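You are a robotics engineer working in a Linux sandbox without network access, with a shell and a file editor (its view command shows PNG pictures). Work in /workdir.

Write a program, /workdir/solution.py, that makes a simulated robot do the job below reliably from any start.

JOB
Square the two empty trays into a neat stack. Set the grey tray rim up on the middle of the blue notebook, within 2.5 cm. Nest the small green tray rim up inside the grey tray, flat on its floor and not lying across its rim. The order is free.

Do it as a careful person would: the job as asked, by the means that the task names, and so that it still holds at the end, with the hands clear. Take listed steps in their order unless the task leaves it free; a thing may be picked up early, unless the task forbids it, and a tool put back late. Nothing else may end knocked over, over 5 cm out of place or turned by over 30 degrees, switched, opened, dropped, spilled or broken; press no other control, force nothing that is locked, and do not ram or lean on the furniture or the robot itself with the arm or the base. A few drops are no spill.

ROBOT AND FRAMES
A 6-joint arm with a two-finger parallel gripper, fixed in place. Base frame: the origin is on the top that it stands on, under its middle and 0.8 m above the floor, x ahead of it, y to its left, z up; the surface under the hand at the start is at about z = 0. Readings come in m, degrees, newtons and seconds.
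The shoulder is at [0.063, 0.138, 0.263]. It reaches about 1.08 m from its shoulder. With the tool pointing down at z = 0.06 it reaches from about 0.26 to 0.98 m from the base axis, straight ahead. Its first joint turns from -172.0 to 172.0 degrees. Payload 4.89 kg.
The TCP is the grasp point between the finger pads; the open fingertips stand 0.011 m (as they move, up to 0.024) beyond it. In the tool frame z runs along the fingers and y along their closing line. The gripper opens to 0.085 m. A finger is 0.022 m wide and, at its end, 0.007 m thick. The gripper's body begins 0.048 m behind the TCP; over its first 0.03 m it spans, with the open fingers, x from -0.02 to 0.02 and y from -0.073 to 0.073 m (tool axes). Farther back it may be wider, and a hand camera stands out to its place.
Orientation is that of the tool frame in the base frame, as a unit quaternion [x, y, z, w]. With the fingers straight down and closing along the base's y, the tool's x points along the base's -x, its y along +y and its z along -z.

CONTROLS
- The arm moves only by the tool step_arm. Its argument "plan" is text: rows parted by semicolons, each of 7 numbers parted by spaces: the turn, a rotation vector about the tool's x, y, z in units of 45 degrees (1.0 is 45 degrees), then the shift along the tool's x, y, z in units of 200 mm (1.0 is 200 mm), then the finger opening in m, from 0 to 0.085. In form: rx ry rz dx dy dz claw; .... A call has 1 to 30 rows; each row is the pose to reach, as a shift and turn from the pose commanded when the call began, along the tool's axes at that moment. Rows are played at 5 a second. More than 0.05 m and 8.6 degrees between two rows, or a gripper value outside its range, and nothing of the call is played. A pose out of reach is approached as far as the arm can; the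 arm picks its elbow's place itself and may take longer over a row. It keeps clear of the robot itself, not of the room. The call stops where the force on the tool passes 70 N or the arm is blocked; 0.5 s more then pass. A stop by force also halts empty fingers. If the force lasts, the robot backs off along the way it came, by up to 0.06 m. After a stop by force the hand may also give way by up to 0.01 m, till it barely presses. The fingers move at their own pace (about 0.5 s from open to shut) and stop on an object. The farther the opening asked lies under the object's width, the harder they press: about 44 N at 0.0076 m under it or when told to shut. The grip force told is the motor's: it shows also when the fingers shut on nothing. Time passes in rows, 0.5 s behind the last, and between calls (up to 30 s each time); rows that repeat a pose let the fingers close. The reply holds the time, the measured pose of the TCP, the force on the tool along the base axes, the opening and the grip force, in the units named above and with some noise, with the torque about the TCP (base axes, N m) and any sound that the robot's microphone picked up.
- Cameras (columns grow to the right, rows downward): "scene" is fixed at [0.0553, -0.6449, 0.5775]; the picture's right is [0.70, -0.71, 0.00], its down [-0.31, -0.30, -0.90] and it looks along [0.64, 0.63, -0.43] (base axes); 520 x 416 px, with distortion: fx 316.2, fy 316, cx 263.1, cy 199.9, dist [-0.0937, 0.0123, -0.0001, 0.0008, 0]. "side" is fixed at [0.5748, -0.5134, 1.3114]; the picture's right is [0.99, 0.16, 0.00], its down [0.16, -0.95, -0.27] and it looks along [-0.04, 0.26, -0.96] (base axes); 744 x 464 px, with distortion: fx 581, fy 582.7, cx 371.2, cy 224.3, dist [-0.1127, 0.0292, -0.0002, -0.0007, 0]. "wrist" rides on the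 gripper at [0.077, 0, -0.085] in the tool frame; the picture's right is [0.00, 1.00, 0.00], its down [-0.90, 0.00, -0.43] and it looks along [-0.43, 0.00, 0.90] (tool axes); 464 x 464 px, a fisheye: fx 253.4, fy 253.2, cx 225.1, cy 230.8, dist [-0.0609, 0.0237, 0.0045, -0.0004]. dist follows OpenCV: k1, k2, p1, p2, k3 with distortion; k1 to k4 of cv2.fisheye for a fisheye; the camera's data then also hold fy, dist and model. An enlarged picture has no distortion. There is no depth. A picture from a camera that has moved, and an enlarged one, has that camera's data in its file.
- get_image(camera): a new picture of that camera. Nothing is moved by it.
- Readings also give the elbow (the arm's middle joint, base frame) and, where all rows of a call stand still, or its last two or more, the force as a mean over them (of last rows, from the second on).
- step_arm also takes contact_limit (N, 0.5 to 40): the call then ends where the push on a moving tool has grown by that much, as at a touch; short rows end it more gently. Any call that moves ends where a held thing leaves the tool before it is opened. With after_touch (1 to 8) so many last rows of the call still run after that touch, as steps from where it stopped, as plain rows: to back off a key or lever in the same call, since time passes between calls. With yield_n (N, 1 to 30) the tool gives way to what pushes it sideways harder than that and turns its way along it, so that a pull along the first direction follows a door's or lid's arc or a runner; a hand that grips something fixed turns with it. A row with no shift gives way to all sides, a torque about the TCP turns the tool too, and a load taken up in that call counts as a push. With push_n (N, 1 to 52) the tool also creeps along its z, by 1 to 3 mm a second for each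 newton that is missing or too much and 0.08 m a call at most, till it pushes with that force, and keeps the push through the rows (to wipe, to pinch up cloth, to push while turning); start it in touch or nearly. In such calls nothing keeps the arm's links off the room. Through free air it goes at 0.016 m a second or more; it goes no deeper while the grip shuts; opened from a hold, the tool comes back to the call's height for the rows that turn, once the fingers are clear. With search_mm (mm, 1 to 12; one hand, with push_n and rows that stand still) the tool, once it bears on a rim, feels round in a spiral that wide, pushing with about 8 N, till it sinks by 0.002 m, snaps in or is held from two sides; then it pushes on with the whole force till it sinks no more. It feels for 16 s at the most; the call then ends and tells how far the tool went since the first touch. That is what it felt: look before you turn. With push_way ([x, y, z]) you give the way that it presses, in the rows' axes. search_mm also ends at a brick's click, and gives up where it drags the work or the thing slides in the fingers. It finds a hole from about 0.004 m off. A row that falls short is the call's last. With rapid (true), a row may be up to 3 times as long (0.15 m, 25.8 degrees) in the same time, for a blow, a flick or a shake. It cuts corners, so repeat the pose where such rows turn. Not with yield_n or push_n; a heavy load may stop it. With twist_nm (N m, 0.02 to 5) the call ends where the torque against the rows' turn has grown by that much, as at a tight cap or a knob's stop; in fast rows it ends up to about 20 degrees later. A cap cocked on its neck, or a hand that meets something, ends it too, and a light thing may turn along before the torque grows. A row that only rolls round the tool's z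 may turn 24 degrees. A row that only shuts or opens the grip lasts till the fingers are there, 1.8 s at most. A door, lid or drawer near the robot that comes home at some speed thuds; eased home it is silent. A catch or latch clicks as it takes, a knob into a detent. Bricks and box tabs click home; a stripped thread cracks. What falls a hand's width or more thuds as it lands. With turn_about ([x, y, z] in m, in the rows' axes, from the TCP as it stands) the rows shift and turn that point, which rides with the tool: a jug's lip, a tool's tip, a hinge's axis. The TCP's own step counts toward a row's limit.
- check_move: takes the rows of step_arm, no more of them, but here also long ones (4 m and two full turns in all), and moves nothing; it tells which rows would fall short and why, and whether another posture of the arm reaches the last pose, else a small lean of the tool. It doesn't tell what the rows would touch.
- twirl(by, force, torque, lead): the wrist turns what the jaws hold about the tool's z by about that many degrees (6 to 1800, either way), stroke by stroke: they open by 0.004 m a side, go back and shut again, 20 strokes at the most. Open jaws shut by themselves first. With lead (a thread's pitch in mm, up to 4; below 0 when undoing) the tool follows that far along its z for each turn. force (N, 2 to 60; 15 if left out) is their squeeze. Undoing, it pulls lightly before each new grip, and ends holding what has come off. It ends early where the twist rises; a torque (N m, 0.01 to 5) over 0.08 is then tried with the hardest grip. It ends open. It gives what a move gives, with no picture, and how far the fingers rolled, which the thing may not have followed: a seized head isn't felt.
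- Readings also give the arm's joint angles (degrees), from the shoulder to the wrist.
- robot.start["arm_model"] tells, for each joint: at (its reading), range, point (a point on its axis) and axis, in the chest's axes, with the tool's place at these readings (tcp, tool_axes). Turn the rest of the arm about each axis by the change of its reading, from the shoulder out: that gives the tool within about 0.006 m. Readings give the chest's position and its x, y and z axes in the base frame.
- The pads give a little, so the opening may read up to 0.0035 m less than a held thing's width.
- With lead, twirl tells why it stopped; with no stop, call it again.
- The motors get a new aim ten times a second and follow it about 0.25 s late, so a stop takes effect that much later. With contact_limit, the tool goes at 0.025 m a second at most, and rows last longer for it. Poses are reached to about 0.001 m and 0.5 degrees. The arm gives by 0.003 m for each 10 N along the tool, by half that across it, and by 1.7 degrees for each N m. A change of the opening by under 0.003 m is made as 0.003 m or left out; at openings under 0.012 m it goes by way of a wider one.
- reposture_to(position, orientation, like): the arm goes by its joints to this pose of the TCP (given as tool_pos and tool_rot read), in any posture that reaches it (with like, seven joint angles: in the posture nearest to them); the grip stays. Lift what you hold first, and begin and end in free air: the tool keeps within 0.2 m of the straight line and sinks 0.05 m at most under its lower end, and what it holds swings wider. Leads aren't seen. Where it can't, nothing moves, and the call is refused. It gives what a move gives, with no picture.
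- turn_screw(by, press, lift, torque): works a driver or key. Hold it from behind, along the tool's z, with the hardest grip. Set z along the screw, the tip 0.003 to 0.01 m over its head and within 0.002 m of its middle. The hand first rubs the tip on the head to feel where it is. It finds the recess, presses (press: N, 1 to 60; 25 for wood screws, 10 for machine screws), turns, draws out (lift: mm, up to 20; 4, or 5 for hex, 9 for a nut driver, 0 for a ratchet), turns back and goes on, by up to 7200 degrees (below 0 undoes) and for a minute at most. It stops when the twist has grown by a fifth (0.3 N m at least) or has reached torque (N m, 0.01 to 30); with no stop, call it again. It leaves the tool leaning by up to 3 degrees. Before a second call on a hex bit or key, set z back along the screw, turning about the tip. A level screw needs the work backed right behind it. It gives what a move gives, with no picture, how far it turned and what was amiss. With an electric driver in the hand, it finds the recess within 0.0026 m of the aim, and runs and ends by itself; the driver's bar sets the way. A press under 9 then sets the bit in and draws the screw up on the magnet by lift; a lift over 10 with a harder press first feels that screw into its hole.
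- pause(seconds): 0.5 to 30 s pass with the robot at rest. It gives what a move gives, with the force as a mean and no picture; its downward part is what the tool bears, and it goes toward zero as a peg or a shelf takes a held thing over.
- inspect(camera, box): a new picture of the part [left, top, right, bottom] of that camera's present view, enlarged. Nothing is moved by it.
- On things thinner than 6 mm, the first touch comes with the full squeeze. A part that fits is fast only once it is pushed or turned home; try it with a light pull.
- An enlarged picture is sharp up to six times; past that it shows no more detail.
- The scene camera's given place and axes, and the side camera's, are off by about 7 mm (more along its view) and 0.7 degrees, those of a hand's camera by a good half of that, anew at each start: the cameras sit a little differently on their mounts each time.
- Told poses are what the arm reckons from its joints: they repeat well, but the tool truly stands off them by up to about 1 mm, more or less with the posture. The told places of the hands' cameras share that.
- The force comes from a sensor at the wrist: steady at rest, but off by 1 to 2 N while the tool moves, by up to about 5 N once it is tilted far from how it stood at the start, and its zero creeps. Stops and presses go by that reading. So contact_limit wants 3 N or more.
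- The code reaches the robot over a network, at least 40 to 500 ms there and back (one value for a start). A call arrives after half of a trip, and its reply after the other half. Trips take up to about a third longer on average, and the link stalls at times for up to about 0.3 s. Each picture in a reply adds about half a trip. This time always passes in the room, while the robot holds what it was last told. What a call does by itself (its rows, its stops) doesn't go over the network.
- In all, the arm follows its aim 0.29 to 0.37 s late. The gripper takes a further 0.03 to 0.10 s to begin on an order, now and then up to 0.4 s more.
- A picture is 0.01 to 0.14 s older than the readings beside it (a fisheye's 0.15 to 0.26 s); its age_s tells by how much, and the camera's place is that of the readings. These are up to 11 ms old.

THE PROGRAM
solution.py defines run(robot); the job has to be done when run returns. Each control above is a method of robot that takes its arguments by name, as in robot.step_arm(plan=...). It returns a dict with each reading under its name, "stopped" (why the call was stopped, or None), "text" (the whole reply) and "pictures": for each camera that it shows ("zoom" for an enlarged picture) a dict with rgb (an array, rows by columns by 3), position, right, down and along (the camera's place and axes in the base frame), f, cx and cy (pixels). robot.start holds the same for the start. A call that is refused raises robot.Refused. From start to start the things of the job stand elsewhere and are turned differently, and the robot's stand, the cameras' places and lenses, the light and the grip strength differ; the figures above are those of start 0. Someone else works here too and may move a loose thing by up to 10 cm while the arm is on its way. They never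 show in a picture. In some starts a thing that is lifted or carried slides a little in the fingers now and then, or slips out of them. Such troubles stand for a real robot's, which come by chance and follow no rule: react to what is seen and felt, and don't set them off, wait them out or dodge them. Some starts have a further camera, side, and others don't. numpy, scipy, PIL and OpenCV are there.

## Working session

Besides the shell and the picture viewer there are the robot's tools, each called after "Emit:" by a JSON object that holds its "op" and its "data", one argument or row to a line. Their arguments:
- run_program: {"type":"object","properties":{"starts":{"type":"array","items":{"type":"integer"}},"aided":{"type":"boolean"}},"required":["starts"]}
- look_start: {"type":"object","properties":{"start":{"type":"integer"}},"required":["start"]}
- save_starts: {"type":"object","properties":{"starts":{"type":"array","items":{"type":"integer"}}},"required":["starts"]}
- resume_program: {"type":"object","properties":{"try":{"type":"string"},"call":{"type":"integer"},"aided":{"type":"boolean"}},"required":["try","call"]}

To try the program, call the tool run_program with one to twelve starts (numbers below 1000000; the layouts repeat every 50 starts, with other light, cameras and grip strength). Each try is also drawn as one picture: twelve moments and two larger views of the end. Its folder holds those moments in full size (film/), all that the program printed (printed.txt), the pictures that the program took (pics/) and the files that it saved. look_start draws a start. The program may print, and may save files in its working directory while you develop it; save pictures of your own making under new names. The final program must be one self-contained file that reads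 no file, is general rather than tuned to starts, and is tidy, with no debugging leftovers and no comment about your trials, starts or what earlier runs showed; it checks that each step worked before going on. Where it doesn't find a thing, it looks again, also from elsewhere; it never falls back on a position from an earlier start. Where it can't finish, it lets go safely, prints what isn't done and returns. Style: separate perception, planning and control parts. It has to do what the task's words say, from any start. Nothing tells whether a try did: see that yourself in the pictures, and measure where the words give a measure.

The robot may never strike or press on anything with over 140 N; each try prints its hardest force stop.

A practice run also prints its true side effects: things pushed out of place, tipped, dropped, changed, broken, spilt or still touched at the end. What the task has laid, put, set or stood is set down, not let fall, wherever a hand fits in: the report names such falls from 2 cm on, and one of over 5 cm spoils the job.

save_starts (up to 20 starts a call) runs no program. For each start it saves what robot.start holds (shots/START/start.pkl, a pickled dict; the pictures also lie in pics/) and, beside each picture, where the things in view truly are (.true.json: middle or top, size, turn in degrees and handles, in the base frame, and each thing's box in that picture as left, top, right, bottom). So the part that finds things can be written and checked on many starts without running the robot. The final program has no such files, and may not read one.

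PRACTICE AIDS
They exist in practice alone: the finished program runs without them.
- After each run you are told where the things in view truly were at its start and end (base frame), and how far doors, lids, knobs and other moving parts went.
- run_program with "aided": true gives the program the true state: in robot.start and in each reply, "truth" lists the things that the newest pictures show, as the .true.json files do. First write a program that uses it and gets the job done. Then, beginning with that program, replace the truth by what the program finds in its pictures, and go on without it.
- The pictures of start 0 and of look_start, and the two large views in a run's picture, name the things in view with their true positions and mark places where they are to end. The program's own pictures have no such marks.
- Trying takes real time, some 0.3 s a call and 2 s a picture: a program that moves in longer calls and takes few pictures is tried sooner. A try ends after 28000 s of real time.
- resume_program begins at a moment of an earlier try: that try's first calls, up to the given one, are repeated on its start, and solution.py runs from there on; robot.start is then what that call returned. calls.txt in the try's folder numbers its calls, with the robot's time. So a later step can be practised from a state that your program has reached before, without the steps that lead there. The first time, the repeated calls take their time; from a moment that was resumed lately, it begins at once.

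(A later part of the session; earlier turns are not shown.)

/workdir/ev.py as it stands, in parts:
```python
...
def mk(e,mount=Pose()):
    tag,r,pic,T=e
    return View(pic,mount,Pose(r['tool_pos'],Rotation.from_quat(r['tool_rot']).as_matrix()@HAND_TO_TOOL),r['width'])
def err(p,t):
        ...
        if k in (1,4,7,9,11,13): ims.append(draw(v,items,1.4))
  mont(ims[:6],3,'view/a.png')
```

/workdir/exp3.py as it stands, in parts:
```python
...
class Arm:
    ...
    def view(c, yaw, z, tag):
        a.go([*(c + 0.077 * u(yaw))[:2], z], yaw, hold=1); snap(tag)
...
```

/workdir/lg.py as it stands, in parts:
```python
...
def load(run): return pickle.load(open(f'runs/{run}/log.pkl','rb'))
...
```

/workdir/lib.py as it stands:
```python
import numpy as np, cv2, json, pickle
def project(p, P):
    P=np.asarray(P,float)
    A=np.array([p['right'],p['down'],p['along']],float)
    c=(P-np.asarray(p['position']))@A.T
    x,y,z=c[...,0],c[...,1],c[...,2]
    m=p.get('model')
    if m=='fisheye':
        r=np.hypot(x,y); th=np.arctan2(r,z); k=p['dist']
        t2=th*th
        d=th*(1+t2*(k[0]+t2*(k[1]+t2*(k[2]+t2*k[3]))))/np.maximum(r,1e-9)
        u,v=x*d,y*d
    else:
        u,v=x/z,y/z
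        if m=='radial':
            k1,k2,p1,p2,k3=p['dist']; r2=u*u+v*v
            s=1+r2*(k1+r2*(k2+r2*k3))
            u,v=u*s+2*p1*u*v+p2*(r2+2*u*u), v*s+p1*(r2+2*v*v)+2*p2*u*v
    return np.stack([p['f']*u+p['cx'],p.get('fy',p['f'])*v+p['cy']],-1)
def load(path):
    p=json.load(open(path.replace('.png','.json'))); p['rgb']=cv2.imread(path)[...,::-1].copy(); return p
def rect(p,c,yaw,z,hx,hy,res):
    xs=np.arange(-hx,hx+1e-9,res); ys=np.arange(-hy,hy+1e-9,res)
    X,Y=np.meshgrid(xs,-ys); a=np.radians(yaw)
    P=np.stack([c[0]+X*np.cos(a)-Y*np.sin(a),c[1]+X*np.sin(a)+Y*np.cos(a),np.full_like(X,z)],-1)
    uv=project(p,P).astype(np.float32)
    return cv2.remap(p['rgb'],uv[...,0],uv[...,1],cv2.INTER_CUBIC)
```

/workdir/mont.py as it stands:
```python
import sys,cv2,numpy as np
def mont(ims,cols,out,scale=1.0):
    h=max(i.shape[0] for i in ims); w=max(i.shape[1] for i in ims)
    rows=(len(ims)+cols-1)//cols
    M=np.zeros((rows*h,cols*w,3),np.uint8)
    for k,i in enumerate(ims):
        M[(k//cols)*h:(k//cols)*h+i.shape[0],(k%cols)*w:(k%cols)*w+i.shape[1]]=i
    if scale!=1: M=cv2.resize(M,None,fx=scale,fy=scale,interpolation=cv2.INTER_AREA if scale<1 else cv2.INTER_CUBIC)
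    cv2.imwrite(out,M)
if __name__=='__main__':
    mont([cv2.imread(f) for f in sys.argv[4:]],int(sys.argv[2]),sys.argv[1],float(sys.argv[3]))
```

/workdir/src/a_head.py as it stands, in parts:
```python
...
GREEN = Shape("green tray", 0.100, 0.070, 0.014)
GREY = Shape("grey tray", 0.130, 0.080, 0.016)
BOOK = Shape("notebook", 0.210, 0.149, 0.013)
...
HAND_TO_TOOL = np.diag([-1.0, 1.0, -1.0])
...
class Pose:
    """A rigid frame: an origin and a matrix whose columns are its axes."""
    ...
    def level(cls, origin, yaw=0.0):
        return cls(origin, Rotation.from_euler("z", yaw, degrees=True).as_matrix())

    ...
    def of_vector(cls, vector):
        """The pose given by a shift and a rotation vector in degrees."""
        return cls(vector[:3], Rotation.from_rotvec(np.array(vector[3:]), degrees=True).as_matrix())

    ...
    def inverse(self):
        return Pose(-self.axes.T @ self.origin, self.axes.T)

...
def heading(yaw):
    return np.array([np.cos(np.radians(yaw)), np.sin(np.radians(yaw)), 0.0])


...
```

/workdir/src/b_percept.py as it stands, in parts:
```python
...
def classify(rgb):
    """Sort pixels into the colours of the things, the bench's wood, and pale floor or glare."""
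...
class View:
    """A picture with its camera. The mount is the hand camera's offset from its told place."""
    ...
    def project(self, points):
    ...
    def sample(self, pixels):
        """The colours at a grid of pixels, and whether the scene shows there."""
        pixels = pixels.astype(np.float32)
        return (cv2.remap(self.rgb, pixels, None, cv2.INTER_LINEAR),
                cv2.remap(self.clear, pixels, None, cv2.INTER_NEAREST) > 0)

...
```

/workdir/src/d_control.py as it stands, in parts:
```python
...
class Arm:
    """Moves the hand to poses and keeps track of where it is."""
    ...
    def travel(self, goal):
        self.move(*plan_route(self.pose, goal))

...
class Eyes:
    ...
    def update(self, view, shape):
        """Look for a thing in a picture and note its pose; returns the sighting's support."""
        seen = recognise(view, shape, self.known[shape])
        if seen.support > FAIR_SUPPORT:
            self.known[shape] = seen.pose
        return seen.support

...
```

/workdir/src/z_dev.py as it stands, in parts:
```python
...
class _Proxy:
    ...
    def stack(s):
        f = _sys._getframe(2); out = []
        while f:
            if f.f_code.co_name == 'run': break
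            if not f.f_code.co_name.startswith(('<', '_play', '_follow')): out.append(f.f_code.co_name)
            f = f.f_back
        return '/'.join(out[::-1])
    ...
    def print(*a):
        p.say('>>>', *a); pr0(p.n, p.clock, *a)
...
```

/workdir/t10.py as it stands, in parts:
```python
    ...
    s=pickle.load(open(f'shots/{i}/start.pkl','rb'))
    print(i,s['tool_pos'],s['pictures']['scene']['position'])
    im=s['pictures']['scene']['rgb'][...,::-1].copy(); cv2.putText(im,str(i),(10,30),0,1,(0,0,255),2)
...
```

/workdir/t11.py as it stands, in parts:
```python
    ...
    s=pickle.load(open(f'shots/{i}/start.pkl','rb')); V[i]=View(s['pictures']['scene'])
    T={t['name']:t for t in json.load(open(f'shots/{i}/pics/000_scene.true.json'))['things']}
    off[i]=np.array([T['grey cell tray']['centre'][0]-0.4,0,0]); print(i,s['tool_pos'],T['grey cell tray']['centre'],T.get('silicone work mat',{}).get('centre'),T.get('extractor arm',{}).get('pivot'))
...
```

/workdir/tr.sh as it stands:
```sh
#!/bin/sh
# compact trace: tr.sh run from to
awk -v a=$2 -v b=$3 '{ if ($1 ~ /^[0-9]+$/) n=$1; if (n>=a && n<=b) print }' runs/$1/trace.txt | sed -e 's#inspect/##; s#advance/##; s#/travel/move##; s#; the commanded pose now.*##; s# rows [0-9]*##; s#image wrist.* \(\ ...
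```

```bash
cd /workdir && cat > t12.py <<'E'
from ev import *
import json,os
from multiprocessing import Pool
def smap(view, shape, around, span):
    cell = max(0.002, span / 110)
    steps = np.arange(-span - shape.length * 0.7, span + shape.length * 0.7, cell)
    x, y = np.meshgrid(around[0] + steps, around[1] + steps)
    top = np.full_like(x, around[2] + shape.height)
    rgb, clear = view.sample(view.project(np.stack([x, y, top], -1)))
    green, blue, wood, grey, pale = (layer.astype(np.float32) for layer in classify(rgb))
    if shape is GREEN: within, without = 2 * green - 1, 1 - 2 * green
    elif shape is GREY: within, without = 3 * grey + 2.5 * green - 2, wood + blue + 0.5 * green - grey
    else: within, without = 2 * blue + green + pale + 0.6 * grey - 1, 1 - 2 * blue
    within, without = within * clear, without * clear
    margin = max(0.012, 2.5 * cell)
    half = int((np.hypot(shape.length, shape.width) / 2 + 1.5 * margin) / cell)
    u, v = np.meshgrid(*[np.arange(-half, half + 1) * cell] * 2)
    S=0
    for yaw in range(0, 180, 4):
        c, s, _ = heading(yaw)
        out = np.maximum(abs(u * c + v * s) - shape.length / 2, abs(v * c - u * s) - shape.width / 2)
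        inner = (out < 0).astype(np.float32); ring = ((out >= 0) & (out < margin)).astype(np.float32)
        inside = cv2.filter2D(within, -1, inner / inner.sum(), borderType=cv2.BORDER_CONSTANT)
        outside = cv2.filter2D(without, -1, ring / ring.sum(), borderType=cv2.BORDER_CONSTANT)
        S = np.maximum(S,np.where(inside > 0.15, inside + outside, 0.0))
    return x,y,S
def one(i):
    cv2.setNumThreads(1)
    s=pickle.load(open(f'shots/{i}/start.pkl','rb')); T={}
    for c in s['pictures']: T.update({t['name']:t for t in json.load(open(f'shots/{i}/pics/000_{c}.true.json'))['things']})
    o=''
    for c in ('scene','side'):
        if c not in s['pictures']: continue
        v=View(s['pictures'][c]); o+=' |'+c[:2]
        for sh,t in ((GREEN,T['green pass tray']),(GREY,T['grey cell tray']),(BOOK,T['notebook'])):
            x,y,S=smap(v,sh,(0.45,0,0),0.6); near=np.hypot(x-t['centre'][0],y-t['centre'][1])<(0.15 if sh is BOOK else 0.09)
            k=np.unravel_index(np.where(near,0,S).argmax(),S.shape)
            o+=' %s %.1f'%(sh.name[:4],S[near].max())
            if S[k]>(0.55 if sh is BOOK else 1): o+='/%.1f(%.2f,%.2f)'%(S[k],x[k],y[k])
    return f'{i}'+o
with Pool(8) as p:
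    for l in p.map(one,sorted(int(d) for d in os.listdir('shots'))): print(l)
E
nproc; time python3 t12.py
```

```text
2
0 |sc gree 1.4 grey 1.4/1.0(0.12,-0.08) note 1.6 |si gree 1.7 grey 1.5/1.3(0.86,0.47) note 1.9
1 |sc gree 1.7/1.2(1.05,0.01) grey 1.4/1.3(0.23,0.42) note 1.9 |si gree 1.7 grey 1.4/1.3(1.06,-0.01) note 1.9
2 |sc gree 1.5/1.3(1.04,0.02) grey 1.4/1.2(0.92,0.07) note 1.7 |si gree 1.7/1.0(1.00,-0.02) grey 1.4/1.6(0.75,0.46) note 1.9
3 |sc gree 1.5/1.3(1.03,0.00) grey 1.4/1.3(0.91,0.08) note 1.9 |si gree 1.7 grey 1.5/1.0(0.05,-0.13) note 1.9
4 |sc gree 1.5/1.2(1.08,0.01) grey 1.4/1.1(0.10,-0.12) note 1.9 |si gree 1.7 grey 1.4/1.4(0.80,0.46) note 1.8/0.6(0.81,-0.38)
5 |sc gree 1.6/1.1(1.02,0.01) grey 1.3/1.3(1.06,0.01) note 1.9 |si gree 1.7 grey 1.4/1.4(0.80,0.47) note 1.8
6 |sc gree 1.6/1.3(1.02,0.01) grey 1.4/1.2(1.06,-0.00) note 1.8/0.8(0.57,-0.41) |si gree 1.7 grey 1.4/1.2(1.02,-0.01) note 1.9
7 |sc gree 1.4/1.2(0.01,0.55) grey 1.3/1.1(0.26,0.39) note 1.8 |si gree 1.7 grey 1.5 note 1.8
8 |sc gree 1.6/1.4(-0.14,0.55) grey 1.3/1.1(0.07,-0.13) note 1.7 |si gree 1.7 grey 1.4/1.1(1.10,-0.01) note 1.9
9 |sc gree 1.6/1.2(0.97,-0.02) grey 1.4/1.2(0.88,0.03) note 1.9 |si gree 1.7 grey 1.5/1.0(0.07,-0.14) note 1.9
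10 |sc gree 1.6 grey 1.4/1.2(0.41,0.35) note 1.8 |si gree 1.6/1.8(-0.02,0.51) grey 1.5/1.4(0.79,0.45) note 1.9
11 |sc gree 1.5/1.3(1.04,0.02) grey 1.4/1.1(0.58,0.42) note 1.9 |si gree 1.8/1.2(1.02,-0.02) grey 1.4/1.3(1.05,-0.01) note 1.9
12 |sc gree 1.6/1.3(1.04,-0.01) grey 1.4/1.1(0.46,0.32) note 1.9 |si gree 1.6 grey 1.4/1.1(0.04,-0.18) note 1.9/0.7(0.64,-0.41)
13 |sc gree 1.6/1.1(-0.21,0.60) grey 1.3/1.1(0.07,-0.11) note 1.9 |si gree 1.7 grey 1.4/1.0(0.03,-0.18) note 1.9
14 |sc gree 1.5/1.1(1.06,-0.01) grey 1.4/1.1(0.87,0.24) note 1.9 |si gree 1.7 grey 1.5/1.0(0.90,0.03) note 1.9
15 |sc gree 1.6/1.3(1.07,0.01) grey 1.3/1.1(1.09,-0.33) note 1.8 |si gree 1.7/1.1(1.05,-0.02) grey 1.5/1.2(1.06,0.00) note 1.9
16 |sc gree 1.5/1.3(1.06,-0.00) grey 1.4/1.1(0.56,0.36) note 1.9 |si gree 1.7 grey 1.5/1.1(0.09,-0.16) note 1.9/0.8(0.63,-0.39)
17 |sc gree 1.5/1.3(1.04,0.00) grey 1.4/1.2(0.42,0.34) note 1.9 |si gree 1.6 grey 1.4/1.3(0.81,0.48) note 1.9
18 |sc gree 1.5/1.2(1.07,0.01) grey 1.4/1.0(0.13,-0.07) note 1.8 |si gree 1.7/1.1(1.06,-0.02) grey 1.4/1.0(0.06,-0.15) note 1.9
19 |sc gree 1.6 grey 1.4 note 1.9 |si gree 1.6 grey 1.5/1.0(0.04,-0.20) note 1.8
20 |sc gree 1.7 grey 1.3/1.4(1.06,0.01) note 1.9 |si gree 1.7 grey 1.5 note 1.9
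21 |sc gree 1.6/1.2(1.05,-0.01) grey 1.4/1.1(0.48,0.56) note 1.9 |si gree 1.6/1.1(1.05,-0.01) grey 1.4/1.2(1.06,0.01) note 1.9
22 |sc gree 1.6/1.2(0.98,0.01) grey 1.3/1.4(1.00,0.02) note 1.9 |si gree 1.7 grey 1.5 note 1.9
23 |sc gree 1.6/1.6(0.06,0.52) grey 1.4/1.3(0.99,0.06) note 1.9 |si gree 1.7 grey 1.4/1.2(0.95,0.00) note 1.8
24 |sc gree 1.6/1.3(0.99,0.00) grey 1.5/1.2(1.04,-0.00) note 1.9 |si gree 1.6 grey 1.4/1.4(0.74,0.45) note 1.9
25 |sc gree 1.5/1.2(1.08,-0.01) grey 1.4/1.1(0.99,0.07) note 1.9 |si gree 1.7/1.2(-0.18,0.53) grey 1.4/1.0(0.09,0.32) note 1.9
26 |sc gree 1.5/1.1(1.09,0.00) grey 1.4/1.3(1.00,0.08) note 1.9 |si gree 1.8/1.0(1.09,-0.02) grey 1.5/1.1(0.07,-0.16) note 1.9/0.9(0.70,-0.41)
27 |sc gree 1.6/1.4(-0.02,0.56) grey 1.4/1.2(0.45,0.38) note 1.9 |si gree 1.6 grey 1.3/1.2(0.80,0.46) note 1.9
28 |sc gree 1.5 grey 1.4/1.1(0.45,0.39) note 1.6 |si gree 1.7/1.1(1.04,-0.01) grey 1.4/1.4(1.07,-0.01) note 1.8
29 |sc gree 1.6/1.3(1.05,0.00) grey 1.4/1.2(1.07,0.01) note 1.9 |si gree 1.8 grey 1.5/1.1(0.08,-0.17) note 1.9
50 |sc gree 1.5 grey 1.3/1.2(1.04,0.11) note 1.8 |si gree 1.7/1.2(1.07,0.01) grey 1.4/1.2(0.95,0.04) note 1.8
52 |sc gree 1.6/1.3(1.00,-0.00) grey 1.4/1.4(1.02,0.01) note 1.9 |si gree 1.7/1.6(-0.05,0.49) grey 1.4/1.4(0.75,0.44) note 1.9
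54 |sc gree 1.5/1.2(1.04,0.02) grey 1.4/1.1(0.51,0.37) note 1.9 |si gree 1.8/1.6(0.00,0.49) grey 1.2/1.1(1.07,-0.03) note 1.9/0.8(0.82,-0.38)
56 |sc gree 1.6/1.4(1.01,0.01) grey 1.4/1.4(1.02,0.02) note 1.8 |si gree 1.7 grey 1.4/1.4(1.02,-0.00) note 1.9/0.6(0.56,-0.42)
57 |sc gree 1.4/1.1(-0.20,0.61) grey 1.4/1.0(0.59,0.36) note 1.7 |si gree 1.6 grey 1.1/1.2(0.88,0.02) note 1.4
73 |sc gree 1.7/1.5(-0.16,0.56) grey 1.3/1.0(0.06,-0.15) note 1.9 |si gree 1.6 grey 1.4/1.4(0.84,0.46) note 1.9
74 |sc gree 1.7/1.3(1.00,-0.01) grey 1.3/1.3(1.01,0.00) note 1.9 |si gree 1.7 grey 1.3/1.2(0.75,0.45) note 1.9
77 |sc gree 1.7/1.2(1.05,0.01) grey 1.4/1.2(0.92,0.07) note 1.9 |si gree 1.7/1.1(-0.00,0.51) grey 1.4/1.3(0.06,0.11) note 1.9
100 |sc gree 1.6/1.1(1.08,0.01) grey 1.4 note 1.9 |si gree 1.7 grey 1.4/1.1(0.06,-0.19) note 1.9
104 |sc gree 1.6 grey 1.3/1.2(0.98,0.09) note 1.8 |si gree 1.6/1.7(-0.02,0.50) grey 1.4/1.2(0.86,0.00) note 1.9/0.8(0.82,-0.38)
106 |sc gree 1.6/1.4(1.00,-0.01) grey 1.4/1.3(0.88,0.04) note 1.9 |si gree 1.8 grey 1.4/1.1(0.09,-0.17) note 1.9/0.9(0.59,-0.42)
123 |sc gree 1.5 grey 1.4/1.1(0.51,0.38) note 1.8 |si gree 1.7/1.6(0.05,0.49) grey 1.5/1.1(0.00,0.55) note 1.9
124 |sc gree 1.6/1.2(1.01,0.02) grey 1.4/1.2(1.04,0.04) note 1.8 |si gree 1.7 grey 1.4/1.3(0.76,0.46) note 1.9
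127 |sc gree 1.5/1.3(1.06,0.01) grey 1.4/1.2(0.12,0.36) note 1.8 |si gree 1.7 grey 1.4/1.4(1.06,0.01) note 1.8
155 |sc gree 1.5/1.2(1.06,0.02) grey 1.4/1.4(0.96,0.09) note 1.9 |si gree 1.7 grey 1.5/1.3(0.80,0.45) note 1.9
160 |sc gree 1.5/1.3(1.04,0.01) grey 1.4/1.3(0.93,0.06) note 1.7 |si gree 1.7 grey 1.5/1.1(0.30,0.26) note 1.8/0.8(0.49,-0.40)
163 |sc gree 1.7/1.4(0.01,0.48) grey 1.3/1.1(0.09,0.37) note 1.9 |si gree 1.7 grey 1.4/1.2(0.04,0.27) note 1.8/0.8(0.51,-0.38)
167 |sc gree 1.7/1.4(1.03,0.00) grey 1.3/1.3(0.92,0.05) note 1.8 |si gree 1.6 grey 1.2/1.0(0.09,-0.17) note 1.9
175 |sc gree 1.6/1.1(-0.17,0.63) grey 1.4/1.3(0.28,0.41) note 1.8 |si gree 1.7 grey 1.5/1.1(0.11,0.35) note 1.9
178 |sc gree 1.6/1.2(1.03,-0.00) grey 1.4/1.2(1.06,0.01) note 1.9 |si gree 1.7/1.6(-0.01,0.51) grey 1.4/1.1(0.04,-0.17) note 1.9/0.8(0.77,-0.39)
real	1m24.169s
user	2m39.713s
sys	0m0.981s
```

```bash
cd /workdir && cat > t13.py <<'E'
from ev import *
import os,json
ims=[]
for i in sorted(int(d) for d in os.listdir('shots')):
    s=pickle.load(open(f'shots/{i}/start.pkl','rb'))
    c=np.array(s['pictures']['scene']['position'])
    T={t['name']:t for t in json.load(open(f'shots/{i}/pics/000_scene.true.json'))['things']}
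    if i<30: print(i,'hand',s['tool_pos'],'r %.2f b %.0f'%(np.hypot(s['tool_pos'][0]-.06,s['tool_pos'][1]),np.degrees(np.arctan2(s['tool_pos'][1],s['tool_pos'][0]-.06))),'gx',T['grey cell tray']['centre'][0],'scene',c)
    if 'side' in s['pictures']:
        v=View(s['pictures']['side']); q=v.project(c[None])[0]
        if 20<q[0]<v.rgb.shape[1]-20 and 20<q[1]<v.rgb.shape[0]-20 and len(ims)<4:
            im=v.rgb[...,::-1].astype(np.uint8).copy(); cv2.circle(im,tuple(q.astype(int)),25,(0,0,255),1); cv2.putText(im,str(i),(10,30),0,1,(0,0,255),2); ims.append(im)
s=pickle.load(open('shots/0/start.pkl','rb')); print(s['arm_model'])
print(len(ims)); ims and mont(ims,2,'view/a.png')
E
python3 t13.py
```

```text
0 hand [0.6006, 0.1203, 0.3079] r 0.55 b 13 gx 0.4 scene [ 0.06 -0.64  0.58]
1 hand [0.4329, -0.0867, 0.3046] r 0.38 b -13 gx 0.35 scene [ 0.22 -0.64  0.58]
2 hand [0.5191, 0.0335, 0.2711] r 0.46 b 4 gx 0.3 scene [ 0.06 -0.5   0.58]
3 hand [0.6298, -0.083, 0.26] r 0.58 b -8 gx 0.3 scene [ 0.05 -0.5   0.58]
4 hand [0.5847, 0.0799, 0.2604] r 0.53 b 9 gx 0.35 scene [ 0.05 -0.49  0.58]
5 hand [0.515, -0.0063, 0.2972] r 0.46 b -1 gx 0.35 scene [ 0.4  -0.64  0.58]
6 hand [0.5986, 0.1086, 0.2293] r 0.55 b 11 gx 0.3 scene [ 0.06 -0.5   0.58]
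7 hand [0.4929, 0.0125, 0.3149] r 0.43 b 2 gx 0.35 scene [ 0.4  -0.65  0.58]
8 hand [0.4233, -0.3441, 0.2871] r 0.50 b -43 gx 0.4 scene [ 0.22 -0.65  0.73]
9 hand [0.5619, -0.1675, 0.3364] r 0.53 b -18 gx 0.3 scene [ 0.05 -0.5   0.58]
10 hand [0.1401, -0.4458, 0.298] r 0.45 b -80 gx 0.35 scene [ 0.4  -0.64  0.57]
11 hand [0.4984, -0.2284, 0.2812] r 0.49 b -28 gx 0.35 scene [ 0.05 -0.65  0.73]
12 hand [0.3851, -0.2881, 0.2753] r 0.43 b -42 gx 0.35 scene [ 0.22 -0.65  0.57]
13 hand [0.4988, -0.3901, 0.3313] r 0.59 b -42 gx 0.35 scene [ 0.22 -0.64  0.74]
14 hand [0.5411, -0.1271, 0.2368] r 0.50 b -15 gx 0.35 scene [ 0.06 -0.5   0.57]
15 hand [0.4564, -0.4459, 0.293] r 0.60 b -48 gx 0.35 scene [ 0.06 -0.5   0.58]
16 hand [0.5849, -0.0514, 0.2384] r 0.53 b -6 gx 0.35 scene [ 0.22 -0.64  0.58]
17 hand [0.2373, -0.5743, 0.2317] r 0.60 b -73 gx 0.35 scene [ 0.4  -0.64  0.57]
18 hand [0.5569, -0.0327, 0.3006] r 0.50 b -4 gx 0.35 scene [ 0.05 -0.64  0.58]
19 hand [0.5088, -0.3042, 0.3329] r 0.54 b -34 gx 0.35 scene [ 0.23 -0.5   0.58]
20 hand [0.5723, -0.1085, 0.3031] r 0.52 b -12 gx 0.35 scene [ 0.4  -0.64  0.58]
21 hand [0.507, -0.1748, 0.2526] r 0.48 b -21 gx 0.35 scene [ 0.06 -0.5   0.58]
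22 hand [0.3978, -0.1824, 0.2816] r 0.38 b -28 gx 0.3 scene [ 0.22 -0.65  0.73]
23 hand [0.576, 0.1198, 0.3333] r 0.53 b 13 gx 0.4 scene [ 0.4  -0.49  0.58]
24 hand [0.5482, 0.1318, 0.3253] r 0.51 b 15 gx 0.3 scene [ 0.06 -0.5   0.58]
25 hand [0.3364, -0.3279, 0.3296] r 0.43 b -50 gx 0.4 scene [ 0.05 -0.64  0.58]
26 hand [0.5077, -0.1511, 0.2476] r 0.47 b -19 gx 0.4 scene [ 0.06 -0.65  0.58]
27 hand [0.5227, 0.1854, 0.2946] r 0.50 b 22 gx 0.35 scene [ 0.4  -0.64  0.58]
28 hand [0.2315, -0.5851, 0.3061] r 0.61 b -74 gx 0.35 scene [ 0.4  -0.65  0.57]
29 hand [0.4639, -0.116, 0.2756] r 0.42 b -16 gx 0.35 scene [ 0.22 -0.5   0.73]
{'at': [-1.42, 9.31, 0.0, 100.42, 109.63, 90.04, -1.4], 'range': [[-170.0, 170.0], [-95.0, 112.0], [0.0, 0.0], [2.0, 164.0], [-66.0, 273.0], [-170.0, 170.0], [-175.0, 175.0]], 'point': [[0.06, 0.0, 0.0], [0.0634, 0.138, 0.0], [0.0634, 0.138, 0.0], [0.1289, 0.0053, 0.4194], [0.4978, -0.0038, 0.2872], [0.5009, 0.1231, 0.2872], [0.6007, 0.1206, 0.187]], 'axis': [[0.0, 0.0, 1.0], [0.0248, 0.9997, 0.0], [0.0, 0.0, 0.0], [0.0248, 0.9997, 0.0], [-0.0248, -0.9997, 0.0], [-0.9997, 0.0248, 0.0016], [-0.0016, -0.0007, -1.0]], 'slides': [False, False, False, False, False, False, False], 'tcp': [0.6005, 0.1205, 0.045], 'tool_axes': [[-1.0, 0.0004, 0.0016], [0.0004, 1.0, -0.0007], [-0.0016, -0.0007, -1.0]]}
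2
```

View /workdir/view/a.png

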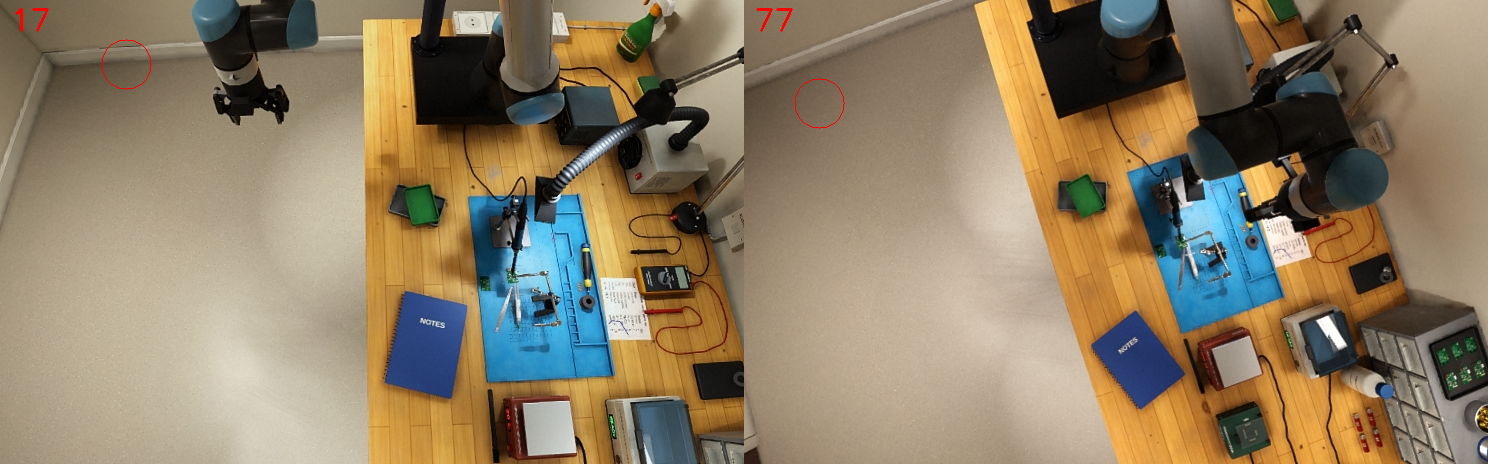

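```bash
cd /workdir && ./tr.sh 010_start22 26 75 200; grep -n "check_move" -r exp*.py lib.py runs/00[1-4]*/printed.txt | head
```

```text
26 40.1 nest/fault/set_opening [0.2981, -0.2658, 0.0513] yaw -2.4 tilt 0.7 j6 -67.2 F [-0.3, 0.0, 0.5] w 0.0221 0.1  
      truth green tray [0.299, -0.217, 0.023] 87.0 0
27 41.2 nest/fault/rise/move [0.298, -0.2656, 0.0634] yaw -2.4 tilt 0.7 j6 -67.2 F [0.0, -0.2, 0.1] w 0.0221 0.0  
28 42.6 nest/fault/set_opening [0.298, -0.2656, 0.0633] yaw -2.4 tilt 0.7 j6 -67.2 F [0.2, -0.2, -0.2] w 0.0 28.7  
29 44.7 nest/nest/view_support/hover/move [0.3751, -0.2486, 0.0631] yaw -20.0 tilt 0.7 j6 -37.3 F [-0.8, -0.2, 0.0] w 0.0 29.5  
>>> Setback: the green tray is not in the fingers.
30 46.0 back_out/release/set_opening [0.375, -0.2486, 0.0631] yaw -20.0 tilt 0.7 j6 -37.4 F [-0.1, -0.1, 0.2] w 0.0128 0.1  
31 47.7 back_out/release/rise/move [0.375, -0.2485, 0.1027] yaw -20.0 tilt 0.6 j6 -37.4 F [0.1, 0.3, -0.4] w 0.0128 0.0  
32 48.8 set_opening [0.375, -0.2485, 0.1026] yaw -20.0 tilt 0.7 j6 -37.4 F [-0.2, -0.4, -0.2] w 0.0181 0.0  
33 50.5 locate/_measure [0.4494, -0.2238, 0.1046] yaw -20.1 tilt 0.2 j6 -27.1 F [-0.3, -0.4, 0.3] w 0.0181 0.0  
34 pic #11
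    seen green tray [ 299.2 -217.    16.3] yaw 86.6 tilt 0.0 s0.79 n42  ERR [-0.  -0.2  0.3] -0.4
35 53.1 locate/_measure [0.3368, -0.2632, 0.0884] yaw -50.2 tilt 0.1 j6 -13.8 F [0.0, -0.7, 0.6] w 0.0181 0.0  
36 pic #12
    seen green tray [ 298.8 -217.6   16.3] yaw 86.9 tilt 0.0 s0.99 n77  ERR [-0.6  0.2  0.3] -0.1
37 55.6 locate/_measure [0.3564, -0.2411, 0.0853] yaw -20.5 tilt 0.3 j6 -39.0 F [0.1, -0.3, 0.3] w 0.0181 0.0  
38 pic #13
    seen grey tray [ 299.8 -219.9    0. ] yaw 69.5 tilt 0.0 s1.00 n52  ERR [0.  0.3 0. ] -0.5
39 58.0 pick/pick [0.2958, -0.2655, 0.0809] yaw -3.3 tilt 0.4 j6 -67.1 F [0.7, -0.3, 0.2] w 0.0181 0.2  
40 pic #14
41 60.9 pick/pick/feel [0.2962, -0.2659, 0.0462] yaw -3.3 tilt 0.4 j6 -67.1 F [-0.3, 0.0, -0.2] w 0.0181 0.1  
42 62.2 pick/pick/set_opening [0.2961, -0.2659, 0.0463] yaw -3.3 tilt 0.4 j6 -67.1 F [-0.1, -0.3, 0.1] w 0.0027 31.0  
43 pic #15
    held green tray [ 299.6 -217.6   15.1] yaw 86.7 tilt 0.1 s0.91 n43  ERR [ 0.4 -0.6 -0.9] -0.3 in hand [  0.9  48.4 -31.2] tilt 0.1
44 63.7 pick/pick/rise/move [0.2963, -0.2659, 0.0625] yaw -3.3 tilt 0.4 j6 -67.1 F [0.1, -0.5, -1.1] w 0.0027 30.7  
      truth green tray [0.299, -0.218, 0.039] 87.0 0
!!! fault nest drop [0.0, 0.06, 30, 0.028]
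45 65.4 nest/fault/hover/move [0.252, -0.2443, 0.0626] yaw 9.8 tilt 0.0 j6 -87.2 F [0.1, -0.4, 0.3] w 0.0027 31.1  
      truth green tray [0.244, -0.197, 0.039] 100.0 0
46 66.7 nest/fault/set_opening [0.252, -0.2444, 0.0626] yaw 9.8 tilt 0.0 j6 -87.2 F [0.4, 0.0, 1.0] w 0.0221 0.1  
      truth green tray [0.243, -0.197, 0.018] 96.0 12
47 67.8 nest/fault/rise/move [0.2521, -0.2442, 0.0749] yaw 9.8 tilt 0.0 j6 -87.2 F [-0.1, -0.1, 0.1] w 0.0221 0.1  
48 69.1 nest/fault/set_opening [0.2521, -0.2442, 0.0748] yaw 9.8 tilt 0.0 j6 -87.2 F [-0.2, -0.1, -0.2] w 0.0 29.8  
49 71.4 nest/nest/view_support/hover/move [0.3745, -0.2473, 0.0636] yaw -20.4 tilt 0.1 j6 -37.4 F [-0.3, -0.5, 0.5] w 0.0 29.2  
>>> Setback: the green tray is not in the fingers.
50 72.7 back_out/release/set_opening [0.3745, -0.2473, 0.0636] yaw -20.4 tilt 0.1 j6 -37.4 F [-0.2, -0.8, 0.4] w 0.0128 0.1  
51 74.4 back_out/release/rise/move [0.374, -0.2475, 0.1029] yaw -20.4 tilt 0.1 j6 -37.5 F [-0.1, -0.2, 0.1] w 0.0128 0.0  
52 75.5 set_opening [0.374, -0.2475, 0.1029] yaw -20.4 tilt 0.1 j6 -37.5 F [-0.1, -0.1, 0.3] w 0.0181 0.1  
53 77.7 locate/_measure [0.4312, -0.2489, 0.1047] yaw -50.2 tilt 0.1 j6 -1.0 F [-0.1, -0.5, 0.4] w 0.0181 0.1  
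54 pic #16
    seen green tray [ 392.2 -202.3   32.3] yaw 69.5 tilt 0.0 s0.00 n0  ERR [ -20.9 -147.8   21.3] -26.5
55 80.9 locate/_measure [0.3714, -0.2587, 0.1042] yaw -110.4 tilt 0.1 j6 51.4 F [0.5, -0.4, 0.0] w 0.0181 0.0  
56 pic #17
    seen green tray [ 241.8 -197.4    8.7] yaw 95.5 tilt 12.1 s0.99 n77  ERR [ 0.3  2.5 -2.5] -0.5
57 83.4 locate/_measure [0.2205, -0.253, 0.0816] yaw -110.4 tilt 0.0 j6 26.2 F [0.1, -0.4, 0.4] w 0.0181 0.0  
58 pic #18
    seen green tray [ 244.2 -198.2   11.5] yaw 95.9 tilt 11.9 s1.00 n78  ERR [-0.6  0.2  0.3] -0.1
59 86.0 locate/_measure [0.3108, -0.2793, 0.0838] yaw -80.3 tilt 0.2 j6 11.6 F [0.3, 0.1, 0.4] w 0.0181 0.1  
60 pic #19
    seen grey tray [ 2.996e+02 -2.201e+02  2.000e-01] yaw 69.5 tilt 0.0 s0.98 n59  ERR [-0.2  0.3  0.2] -0.5
61 89.5 pick/pick [0.2496, -0.2492, 0.0845] yaw -9.4 tilt 9.6 j6 -73.6 F [0.5, 0.0, -0.1] w 0.0181 0.1  
>>> Setback: the arm fell short of its goal.
62 91.0 back_out/rise/move [0.2499, -0.2482, 0.1142] yaw -9.4 tilt 9.6 j6 -73.5 F [0.1, -0.2, 0.3] w 0.0181 0.0  
63 92.8 locate/_measure [0.3036, -0.208, 0.0839] yaw -9.4 tilt 0.2 j6 -55.9 F [0.1, -0.1, 0.1] w 0.0181 0.1  
64 pic #20
    seen green tray [ 244.5 -198.3   11.8] yaw 95.7 tilt 12.6 s1.00 n78  ERR [-0.7  0.   0.6] -0.3
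65 94.9 locate/_measure [0.3587, -0.2298, 0.0849] yaw -9.5 tilt 0.3 j6 -49.1 F [-0.1, -0.3, 0.1] w 0.0181 0.1  
66 pic #21
    seen grey tray [ 299.8 -220.1   -0. ] yaw 69.5 tilt 0.0 s0.97 n58  ERR [-0.1  0.1 -0. ] -0.5
67 97.1 pick/pick [0.2589, -0.2392, 0.0855] yaw 3.7 tilt 10.4 j6 -86.8 F [0.2, -0.4, 0.0] w 0.0181 0.0  
>>> Setback: the arm fell short of its goal.
68 98.6 back_out/rise/move [0.259, -0.239, 0.1151] yaw 3.7 tilt 10.3 j6 -86.6 F [-0.1, 0.1, -0.1] w 0.0181 0.0  
69 100.3 locate/_measure [0.3045, -0.1948, 0.0837] yaw 3.6 tilt 0.3 j6 -67.3 F [0.2, -0.7, 0.3] w 0.0181 0.0  
70 pic #22
    seen green tray [ 245.1 -197.9   11.6] yaw 95.5 tilt 12.9 s1.00 n78  ERR [-0.4 -0.6  0.4] -0.5
71 102.4 locate/_measure [0.3597, -0.216, 0.0844] yaw 3.6 tilt 0.3 j6 -60.5 F [0.2, -0.4, 0.0] w 0.0181 0.0  
72 pic #23
    seen grey tray [ 299.8 -220.2    0.3] yaw 69.5 tilt 0.0 s0.97 n58  ERR [-0.3  0.1  0.3] -0.5
73 104.6 pick/pick [0.2637, -0.2348, 0.0847] yaw 6.2 tilt 10.4 j6 -87.8 F [0.1, -0.1, 0.1] w 0.0181 0.1  
>>> Setback: the arm fell short of its goal.
74 106.1 back_out/rise/move [0.2637, -0.2349, 0.1148] yaw 6.0 tilt 10.3 j6 -87.7 F [0.0, -0.2, 0.2] w 0.0181 0.1  
75 107.8 locate/_measure [0.3045, -0.1917, 0.0837] yaw 5.7 tilt 0.2 j6 -69.1 F [0.0, 0.0, 0.3] w 0.0181 0.0  
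```

```bash
cd /workdir && grep -rn "fall short" runs/*/printed.txt | head -8 | cut -c1-600; ls runs
```

```text
runs/003_start0/printed.txt:99:{'stopped': None, 'text': 'would fall short: row 1, 2 (row 1: joint 6 at its end (1 is at the shoulder); short by 0.367 m and 1.0 degrees; another posture of the arm reaches the last pose)', 'would fall short': 'row 1, 2 (row 1: joint 6 at its end (1 is at the shoulder); short by 0.367 m and 1.0 degrees; another posture of the arm reaches the last pose)', 'truth': [{'name': 'grey cell tray', 'centre': [0.4, -0.22, 0.008], 'size': [0.13, 0.08, 0.016], 'yaw': 70.0, 'tilt': 0, 'foot_top_z': [0.0, 0.016]}, {'name': 'notebook', 'centre': [0.806, -0.235, 0.007], 'size'
003_start0
004_start0
005_start0
006_start1
006_start2
006_start3
006_start4
007_start5
008_start10
008_start11
008_start12
008_start13
008_start6
008_start7
008_start8
008_start9
009_start14
009_start15
009_start16
009_start17
009_start18
009_start19
009_start20
009_start21
010_start15
010_start20
010_start22
010_start23
```

```bash
cd /workdir && cat src/a_head.py src/b_percept.py src/c_plan.py src/d_control.py > solution.py && cat >> solution.py <<'E'

def run(robot):
    import time
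    arm = Arm(robot)
    arm.travel(Pose.level([0.40,-0.24,0.12],-30))
    def chk(*poses):
        rows=[]
        for pose in poses:
            change = arm.pose.inverse() @ pose
            row = [*HAND_TO_TOOL @ change.turn / 45, *HAND_TO_TOOL @ change.origin / 0.2]
            rows.append(" ".join(f"{value:.5f}" for value in (*row, 0.02)))
        r=robot.check_move(plan=';'.join(rows)); return {k:v for k,v in r.items() if k!='truth'}
    print(chk(Pose.level([0.38,-0.24,0.1],-30)))
    for y in (-0.13,-0.22,-0.30):
        for x in (0.12,0.16,0.20,0.24):
            for yaw in (-150,-60,20):
                r=chk(Pose.level([x,y,0.03],yaw)); 
                if r['would fall short'] and not str(r['would fall short']).startswith('no'): print(x,y,yaw,r['would fall short'])
    for x in (0.2,0.24,0.28):
        for lean in ([0,-12,0],[0,12,0],[12,0,0],[-12,0,0]):
            for yaw in (-170,-90,5):
                r=chk(Pose.of_vector([x,-0.24,0.04,*lean])@Pose.level([0,0,0],yaw))
                if r['would fall short'] and not str(r['would fall short']).startswith('no'): print(x,lean,yaw,r['would fall short'])
E
```

```text
(no output)
```

Emit:
{"op": "run_program", "data": {
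  "starts": [22],
  "aided": true
}}

```text
start 22: the program crashed; ended at 5 s after 24 calls; force stops 0; side effects: none; picture: runs/012_start22/film.png
truly, at the start (base frame, m): grey cell tray middle [0.3, -0.22, 0.008], turned 70.0 degrees; notebook middle [0.685, -0.248, 0.007], turned 81.0 degrees; green pass tray middle [0.305, -0.211, 0.023], turned 10.0 degrees; soldering iron middle [0.441, -0.023, 0.139], turned 94.0 degrees; iron rest middle [0.398, 0.007, 0.099], turned 0.0 degrees; prototype circuit board middle [0.496, -0.017, 0.051], turned 2.0 degrees; alligator clip lever middle [0.499, 0.007, 0.058], turned to -0.2 degrees (shut -3.0, open 22.0); bare circuit board middle [0.503, -0.069, 0.004], turned -180.0 degrees; alligator clip middle [0.499, 0.021, 0.055], turned to -0.0 degrees (shut 0.0, open 90.0); syringe plunger middle [0.522, 0.001, 0.017], slid to 0.0 (shut 0.0, open 0.027); tweezers arm middle [0.566, -0.031, 0.007], turned to -0.0 degrees (shut 0.0, open 2.0); helping hands bar middle [0.552, 0.056, 0.067], turned to 0.0 degrees (shut 0.0, open 35.0); tweezers middle [0.565, -0.033, 0.004], turned 0.0 degrees; solder paste syringe middle [0.578, 0.0, 0.015], turned 0.0 degrees; iron cord middle [0.164, -0.014, 0.051]; alligator clip lever middle [0.612, 0.026, 0.063], turned to -0.1 degrees (shut 0.0, open 22.0)
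truly, at the end (base frame, m): grey cell tray middle [0.3, -0.22, 0.008], turned 70.0 degrees; notebook middle [0.685, -0.248, 0.007], turned 81.0 degrees; green pass tray middle [0.305, -0.211, 0.023], turned 10.0 degrees; soldering iron middle [0.441, -0.023, 0.139], turned 94.0 degrees; bare circuit board middle [0.503, -0.069, 0.004], turned -180.0 degrees; iron rest middle [0.398, 0.007, 0.099], turned 0.0 degrees; resistor middle [0.481, -0.036, 0.004], turned 0.0 degrees; prototype circuit board middle [0.496, -0.017, 0.051], turned 2.0 degrees; alligator clip lever middle [0.499, 0.007, 0.058], turned to -0.2 degrees (shut -3.0, open 22.0); alligator clip middle [0.499, 0.021, 0.055], turned to -0.0 degrees (shut 0.0, open 90.0); syringe plunger middle [0.522, 0.001, 0.017], slid to 0.0 (shut 0.0, open 0.027); tweezers arm middle [0.566, -0.031, 0.007], turned to -0.0 degrees (shut 0.0, open 2.0); tweezers middle [0.565, -0.033, 0.004], turned 0.0 degrees; solder paste syringe middle [0.578, 0.0, 0.015], turned 0.0 degrees; iron cord middle [0.164, -0.014, 0.051]; helping hands bar middle [0.552, 0.056, 0.067], turned to 0.0 degrees (shut 0.0, open 35.0)
truly, parts that move: alligator clip lever turns from -3 (shut) to 22 (open) degrees: -0.2 at the start, -0.2 to -0.2 on the way, -0.2 at the end; alligator clip turns from 0 (shut) to 90 (open) degrees: -0 at the start, -0 to -0 on the way, -0 at the end; syringe plunger slides from 0 (shut) to 27 (open) mm: 0 at the start, 0 to 0 on the way, 0 at the end; tweezers arm turns from 0 (shut) to 2 (open) degrees: -0 at the start, -0 to -0 on the way, -0 at the end; helping hands bar turns from 0 (shut) to 35 (open) degrees: 0 at the start, 0 to 0 on the way, 0 at the end; alligator clip lever turns from 0 (shut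) to 22 (open) degrees: -0.1 at the start, -0.1 to -0.1 on the way, -0.1 at the end; alligator clip lever turns from -3 (shut) to 22 (open) degrees: -0.2 at the start, -0.2 to -0.2 on the way, -0.2 at the end
d 35.0 degrees; another posture of the arm reaches the last pose)
0.24 -0.13 -60 row 1 (row 1: the arm would meet the robot's body; short by 0.062 m and 9.0 degrees; another posture of the arm reaches the last pose)
0.24 -0.13 20 row 1 (row 1: the arm would meet the robot's body; short by 0.061 m and 14.0 degrees; another posture of the arm reaches the last pose)
0.12 -0.22 -150 row 1 (row 1: the arm would meet the robot's body; short by 0.11 m and 45.0 degrees; no clear posture reaches the last pose from here)
0.12 -0.22 -60 row 1 (row 1: the arm would meet the robot's body; short by 0.103 m and 10.0 degrees; no clear posture reaches the last pose from here)
0.12 -0.22 20 row 1 (row 1: the arm would meet the robot's body; short by 0.103 m and 18.0 degrees; no clear posture reaches the last pose from here)
0.16 -0.22 -150 row 1 (row 1: the arm would meet the robot's body; short by 0.068 m and 32.0 degrees; no clear posture reaches the last pose from here)
0.16 -0.22 -60 row 1 (row 1: the arm would meet the robot's body; short by 0.068 m and 8.0 degrees; no clear posture reaches the last pose from here; it does with the tool turned by [4.0, 14.0, 0.0] degrees about the base axes)
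0.16 -0.22 20 row 1 (row 1: the arm would meet the robot's body; short by 0.068 m and 13.0 degrees; no clear posture reaches the last pose from here)
0.2 -0.22 -150 row 1 (row 1: the arm would meet the robot's body; short by 0.033 m and 19.0 degrees; no clear posture reaches the last pose from here; it does with the tool turned by [13.0, 8.0, 0.0] degrees about the base axes)
0.2 -0.22 -60 row 1 (row 1: the arm would meet the robot's body; short by 0.035 m and 5.0 degrees; no clear posture reaches the last pose from here; it does with the tool turned by [4.0, 14.0, 0.0] degrees about the base axes)
0.2 -0.22 20 row 1 (row 1: the arm would meet the robot's body; short by 0.034 m and 8.0 degrees; no clear posture reaches the last pose from here; it does with the tool turned by [-14.0, -5.0, 0.0] degrees about the base axes)
Traceback (most recent call last):
  File "solution.py", line 798, in run
    if r['would fall short'] and not str(r['would fall short']).startswith('no'): print(x,y,yaw,r['would fall short'])
       ~^^^^^^^^^^^^^^^^^^^^
KeyError: 'would fall short'
```

```bash
cd /workdir && head -3 runs/012_start22/printed.txt | cut -c1-300; cat src/a_head.py src/b_percept.py src/c_plan.py src/d_control.py > solution.py && cat >> solution.py <<'E'

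def run(robot):
    arm = Arm(robot)
    arm.travel(Pose.level([0.40,-0.24,0.12],-30))
    out=open('out.txt','w')
    def chk(*poses):
        rows=[]
        for pose in poses:
            change = arm.pose.inverse() @ pose
            row = [*HAND_TO_TOOL @ change.turn / 45, *HAND_TO_TOOL @ change.origin / 0.2]
            rows.append(" ".join(f"{value:.5f}" for value in (*row, 0.02)))
        return robot.check_move(plan=';'.join(rows)).get('would fall short')
    def limit(f):
        lo,hi=0.0,0.40; why=''
        for _ in range(6):
            m=(lo+hi)/2; r=chk(f(m))
            if r: lo=m; why=r[14:45]
            else: hi=m
        return '%.3f %s'%(hi,why)
    for z in (0.03,0.10,0.2):
      for y in (-0.12,-0.17,-0.22,-0.27,-0.32):
        for yaw in (-150,-60,20):
            print(z,y,yaw,limit(lambda x:Pose.level([x,y,z],yaw)),file=out)
    for lean in ([0,-12,0],[0,12,0],[12,0,0],[-12,0,0]):
        for yaw in (-170,-90,5):
            print(lean,yaw,limit(lambda x:Pose.of_vector([x,-0.22,0.04,*lean])@Pose.level([0,0,0],yaw)),file=out)
E
```

```text
{'stopped': None, 'text': 'every row is in reach', 'every row is in reach': '', 'pictures': {}}
0.12 -0.13 -150 row 1 (row 1: the arm would meet the robot's body; short by 0.157 m and 60.0 degrees; no clear posture reaches the last pose from here)
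0.12 -0.13 -60 row 1 (row 1: the arm would meet the robot's body; short by 0.157 m and 15.0 degrees; no clear posture reaches the last pose from here)
```

Emit:
{"op": "run_program", "data": {
  "starts": [22],
  "aided": true
}}

```text
start 22: the program ran to its end; ended at 31 s after 343 calls; force stops 0; side effects: none; picture: runs/013_start22/film.png
truly, at the start (base frame, m): grey cell tray middle [0.3, -0.22, 0.008], turned 70.0 degrees; notebook middle [0.685, -0.248, 0.007], turned 81.0 degrees; green pass tray middle [0.305, -0.211, 0.023], turned 10.0 degrees; soldering iron middle [0.441, -0.023, 0.139], turned 94.0 degrees; iron rest middle [0.398, 0.007, 0.099], turned 0.0 degrees; prototype circuit board middle [0.496, -0.017, 0.051], turned 2.0 degrees; alligator clip lever middle [0.499, 0.007, 0.058], turned to -0.2 degrees (shut -3.0, open 22.0); bare circuit board middle [0.503, -0.069, 0.004], turned -180.0 degrees; alligator clip middle [0.499, 0.021, 0.055], turned to -0.0 degrees (shut 0.0, open 90.0); syringe plunger middle [0.522, 0.001, 0.017], slid to 0.0 (shut 0.0, open 0.027); tweezers arm middle [0.566, -0.031, 0.007], turned to -0.0 degrees (shut 0.0, open 2.0); helping hands bar middle [0.552, 0.056, 0.067], turned to 0.0 degrees (shut 0.0, open 35.0); tweezers middle [0.565, -0.033, 0.004], turned 0.0 degrees; solder paste syringe middle [0.578, 0.0, 0.015], turned 0.0 degrees; iron cord middle [0.164, -0.014, 0.051]; alligator clip lever middle [0.612, 0.026, 0.063], turned to -0.1 degrees (shut 0.0, open 22.0)
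truly, at the end (base frame, m): grey cell tray middle [0.3, -0.22, 0.008], turned 70.0 degrees; notebook middle [0.685, -0.248, 0.007], turned 81.0 degrees; green pass tray middle [0.305, -0.211, 0.023], turned 10.0 degrees; soldering iron middle [0.441, -0.023, 0.139], turned 94.0 degrees; bare circuit board middle [0.503, -0.069, 0.004], turned -180.0 degrees; iron rest middle [0.398, 0.007, 0.099], turned 0.0 degrees; resistor middle [0.481, -0.036, 0.004], turned 0.0 degrees; prototype circuit board middle [0.496, -0.017, 0.051], turned 2.0 degrees; alligator clip lever middle [0.499, 0.007, 0.058], turned to -0.2 degrees (shut -3.0, open 22.0); alligator clip middle [0.499, 0.021, 0.055], turned to -0.0 degrees (shut 0.0, open 90.0); syringe plunger middle [0.522, 0.001, 0.017], slid to 0.0 (shut 0.0, open 0.027); tweezers arm middle [0.566, -0.031, 0.007], turned to -0.0 degrees (shut 0.0, open 2.0); tweezers middle [0.565, -0.033, 0.004], turned 0.0 degrees; solder paste syringe middle [0.578, 0.0, 0.015], turned 0.0 degrees; iron cord middle [0.164, -0.014, 0.051]; helping hands bar middle [0.552, 0.056, 0.067], turned to 0.0 degrees (shut 0.0, open 35.0)
truly, parts that move: alligator clip lever turns from -3 (shut) to 22 (open) degrees: -0.2 at the start, -0.2 to -0.2 on the way, -0.2 at the end; alligator clip turns from 0 (shut) to 90 (open) degrees: -0 at the start, -0 to -0 on the way, -0 at the end; syringe plunger slides from 0 (shut) to 27 (open) mm: 0 at the start, 0 to 0 on the way, 0 at the end; tweezers arm turns from 0 (shut) to 2 (open) degrees: -0 at the start, -0 to -0 on the way, -0 at the end; helping hands bar turns from 0 (shut) to 35 (open) degrees: 0 at the start, 0 to 0 on the way, 0 at the end; alligator clip lever turns from 0 (shut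) to 22 (open) degrees: -0.1 at the start, -0.1 to -0.1 on the way, -0.1 at the end; alligator clip lever turns from -3 (shut) to 22 (open) degrees: -0.2 at the start, -0.2 to -0.2 on the way, -0.2 at the end
```

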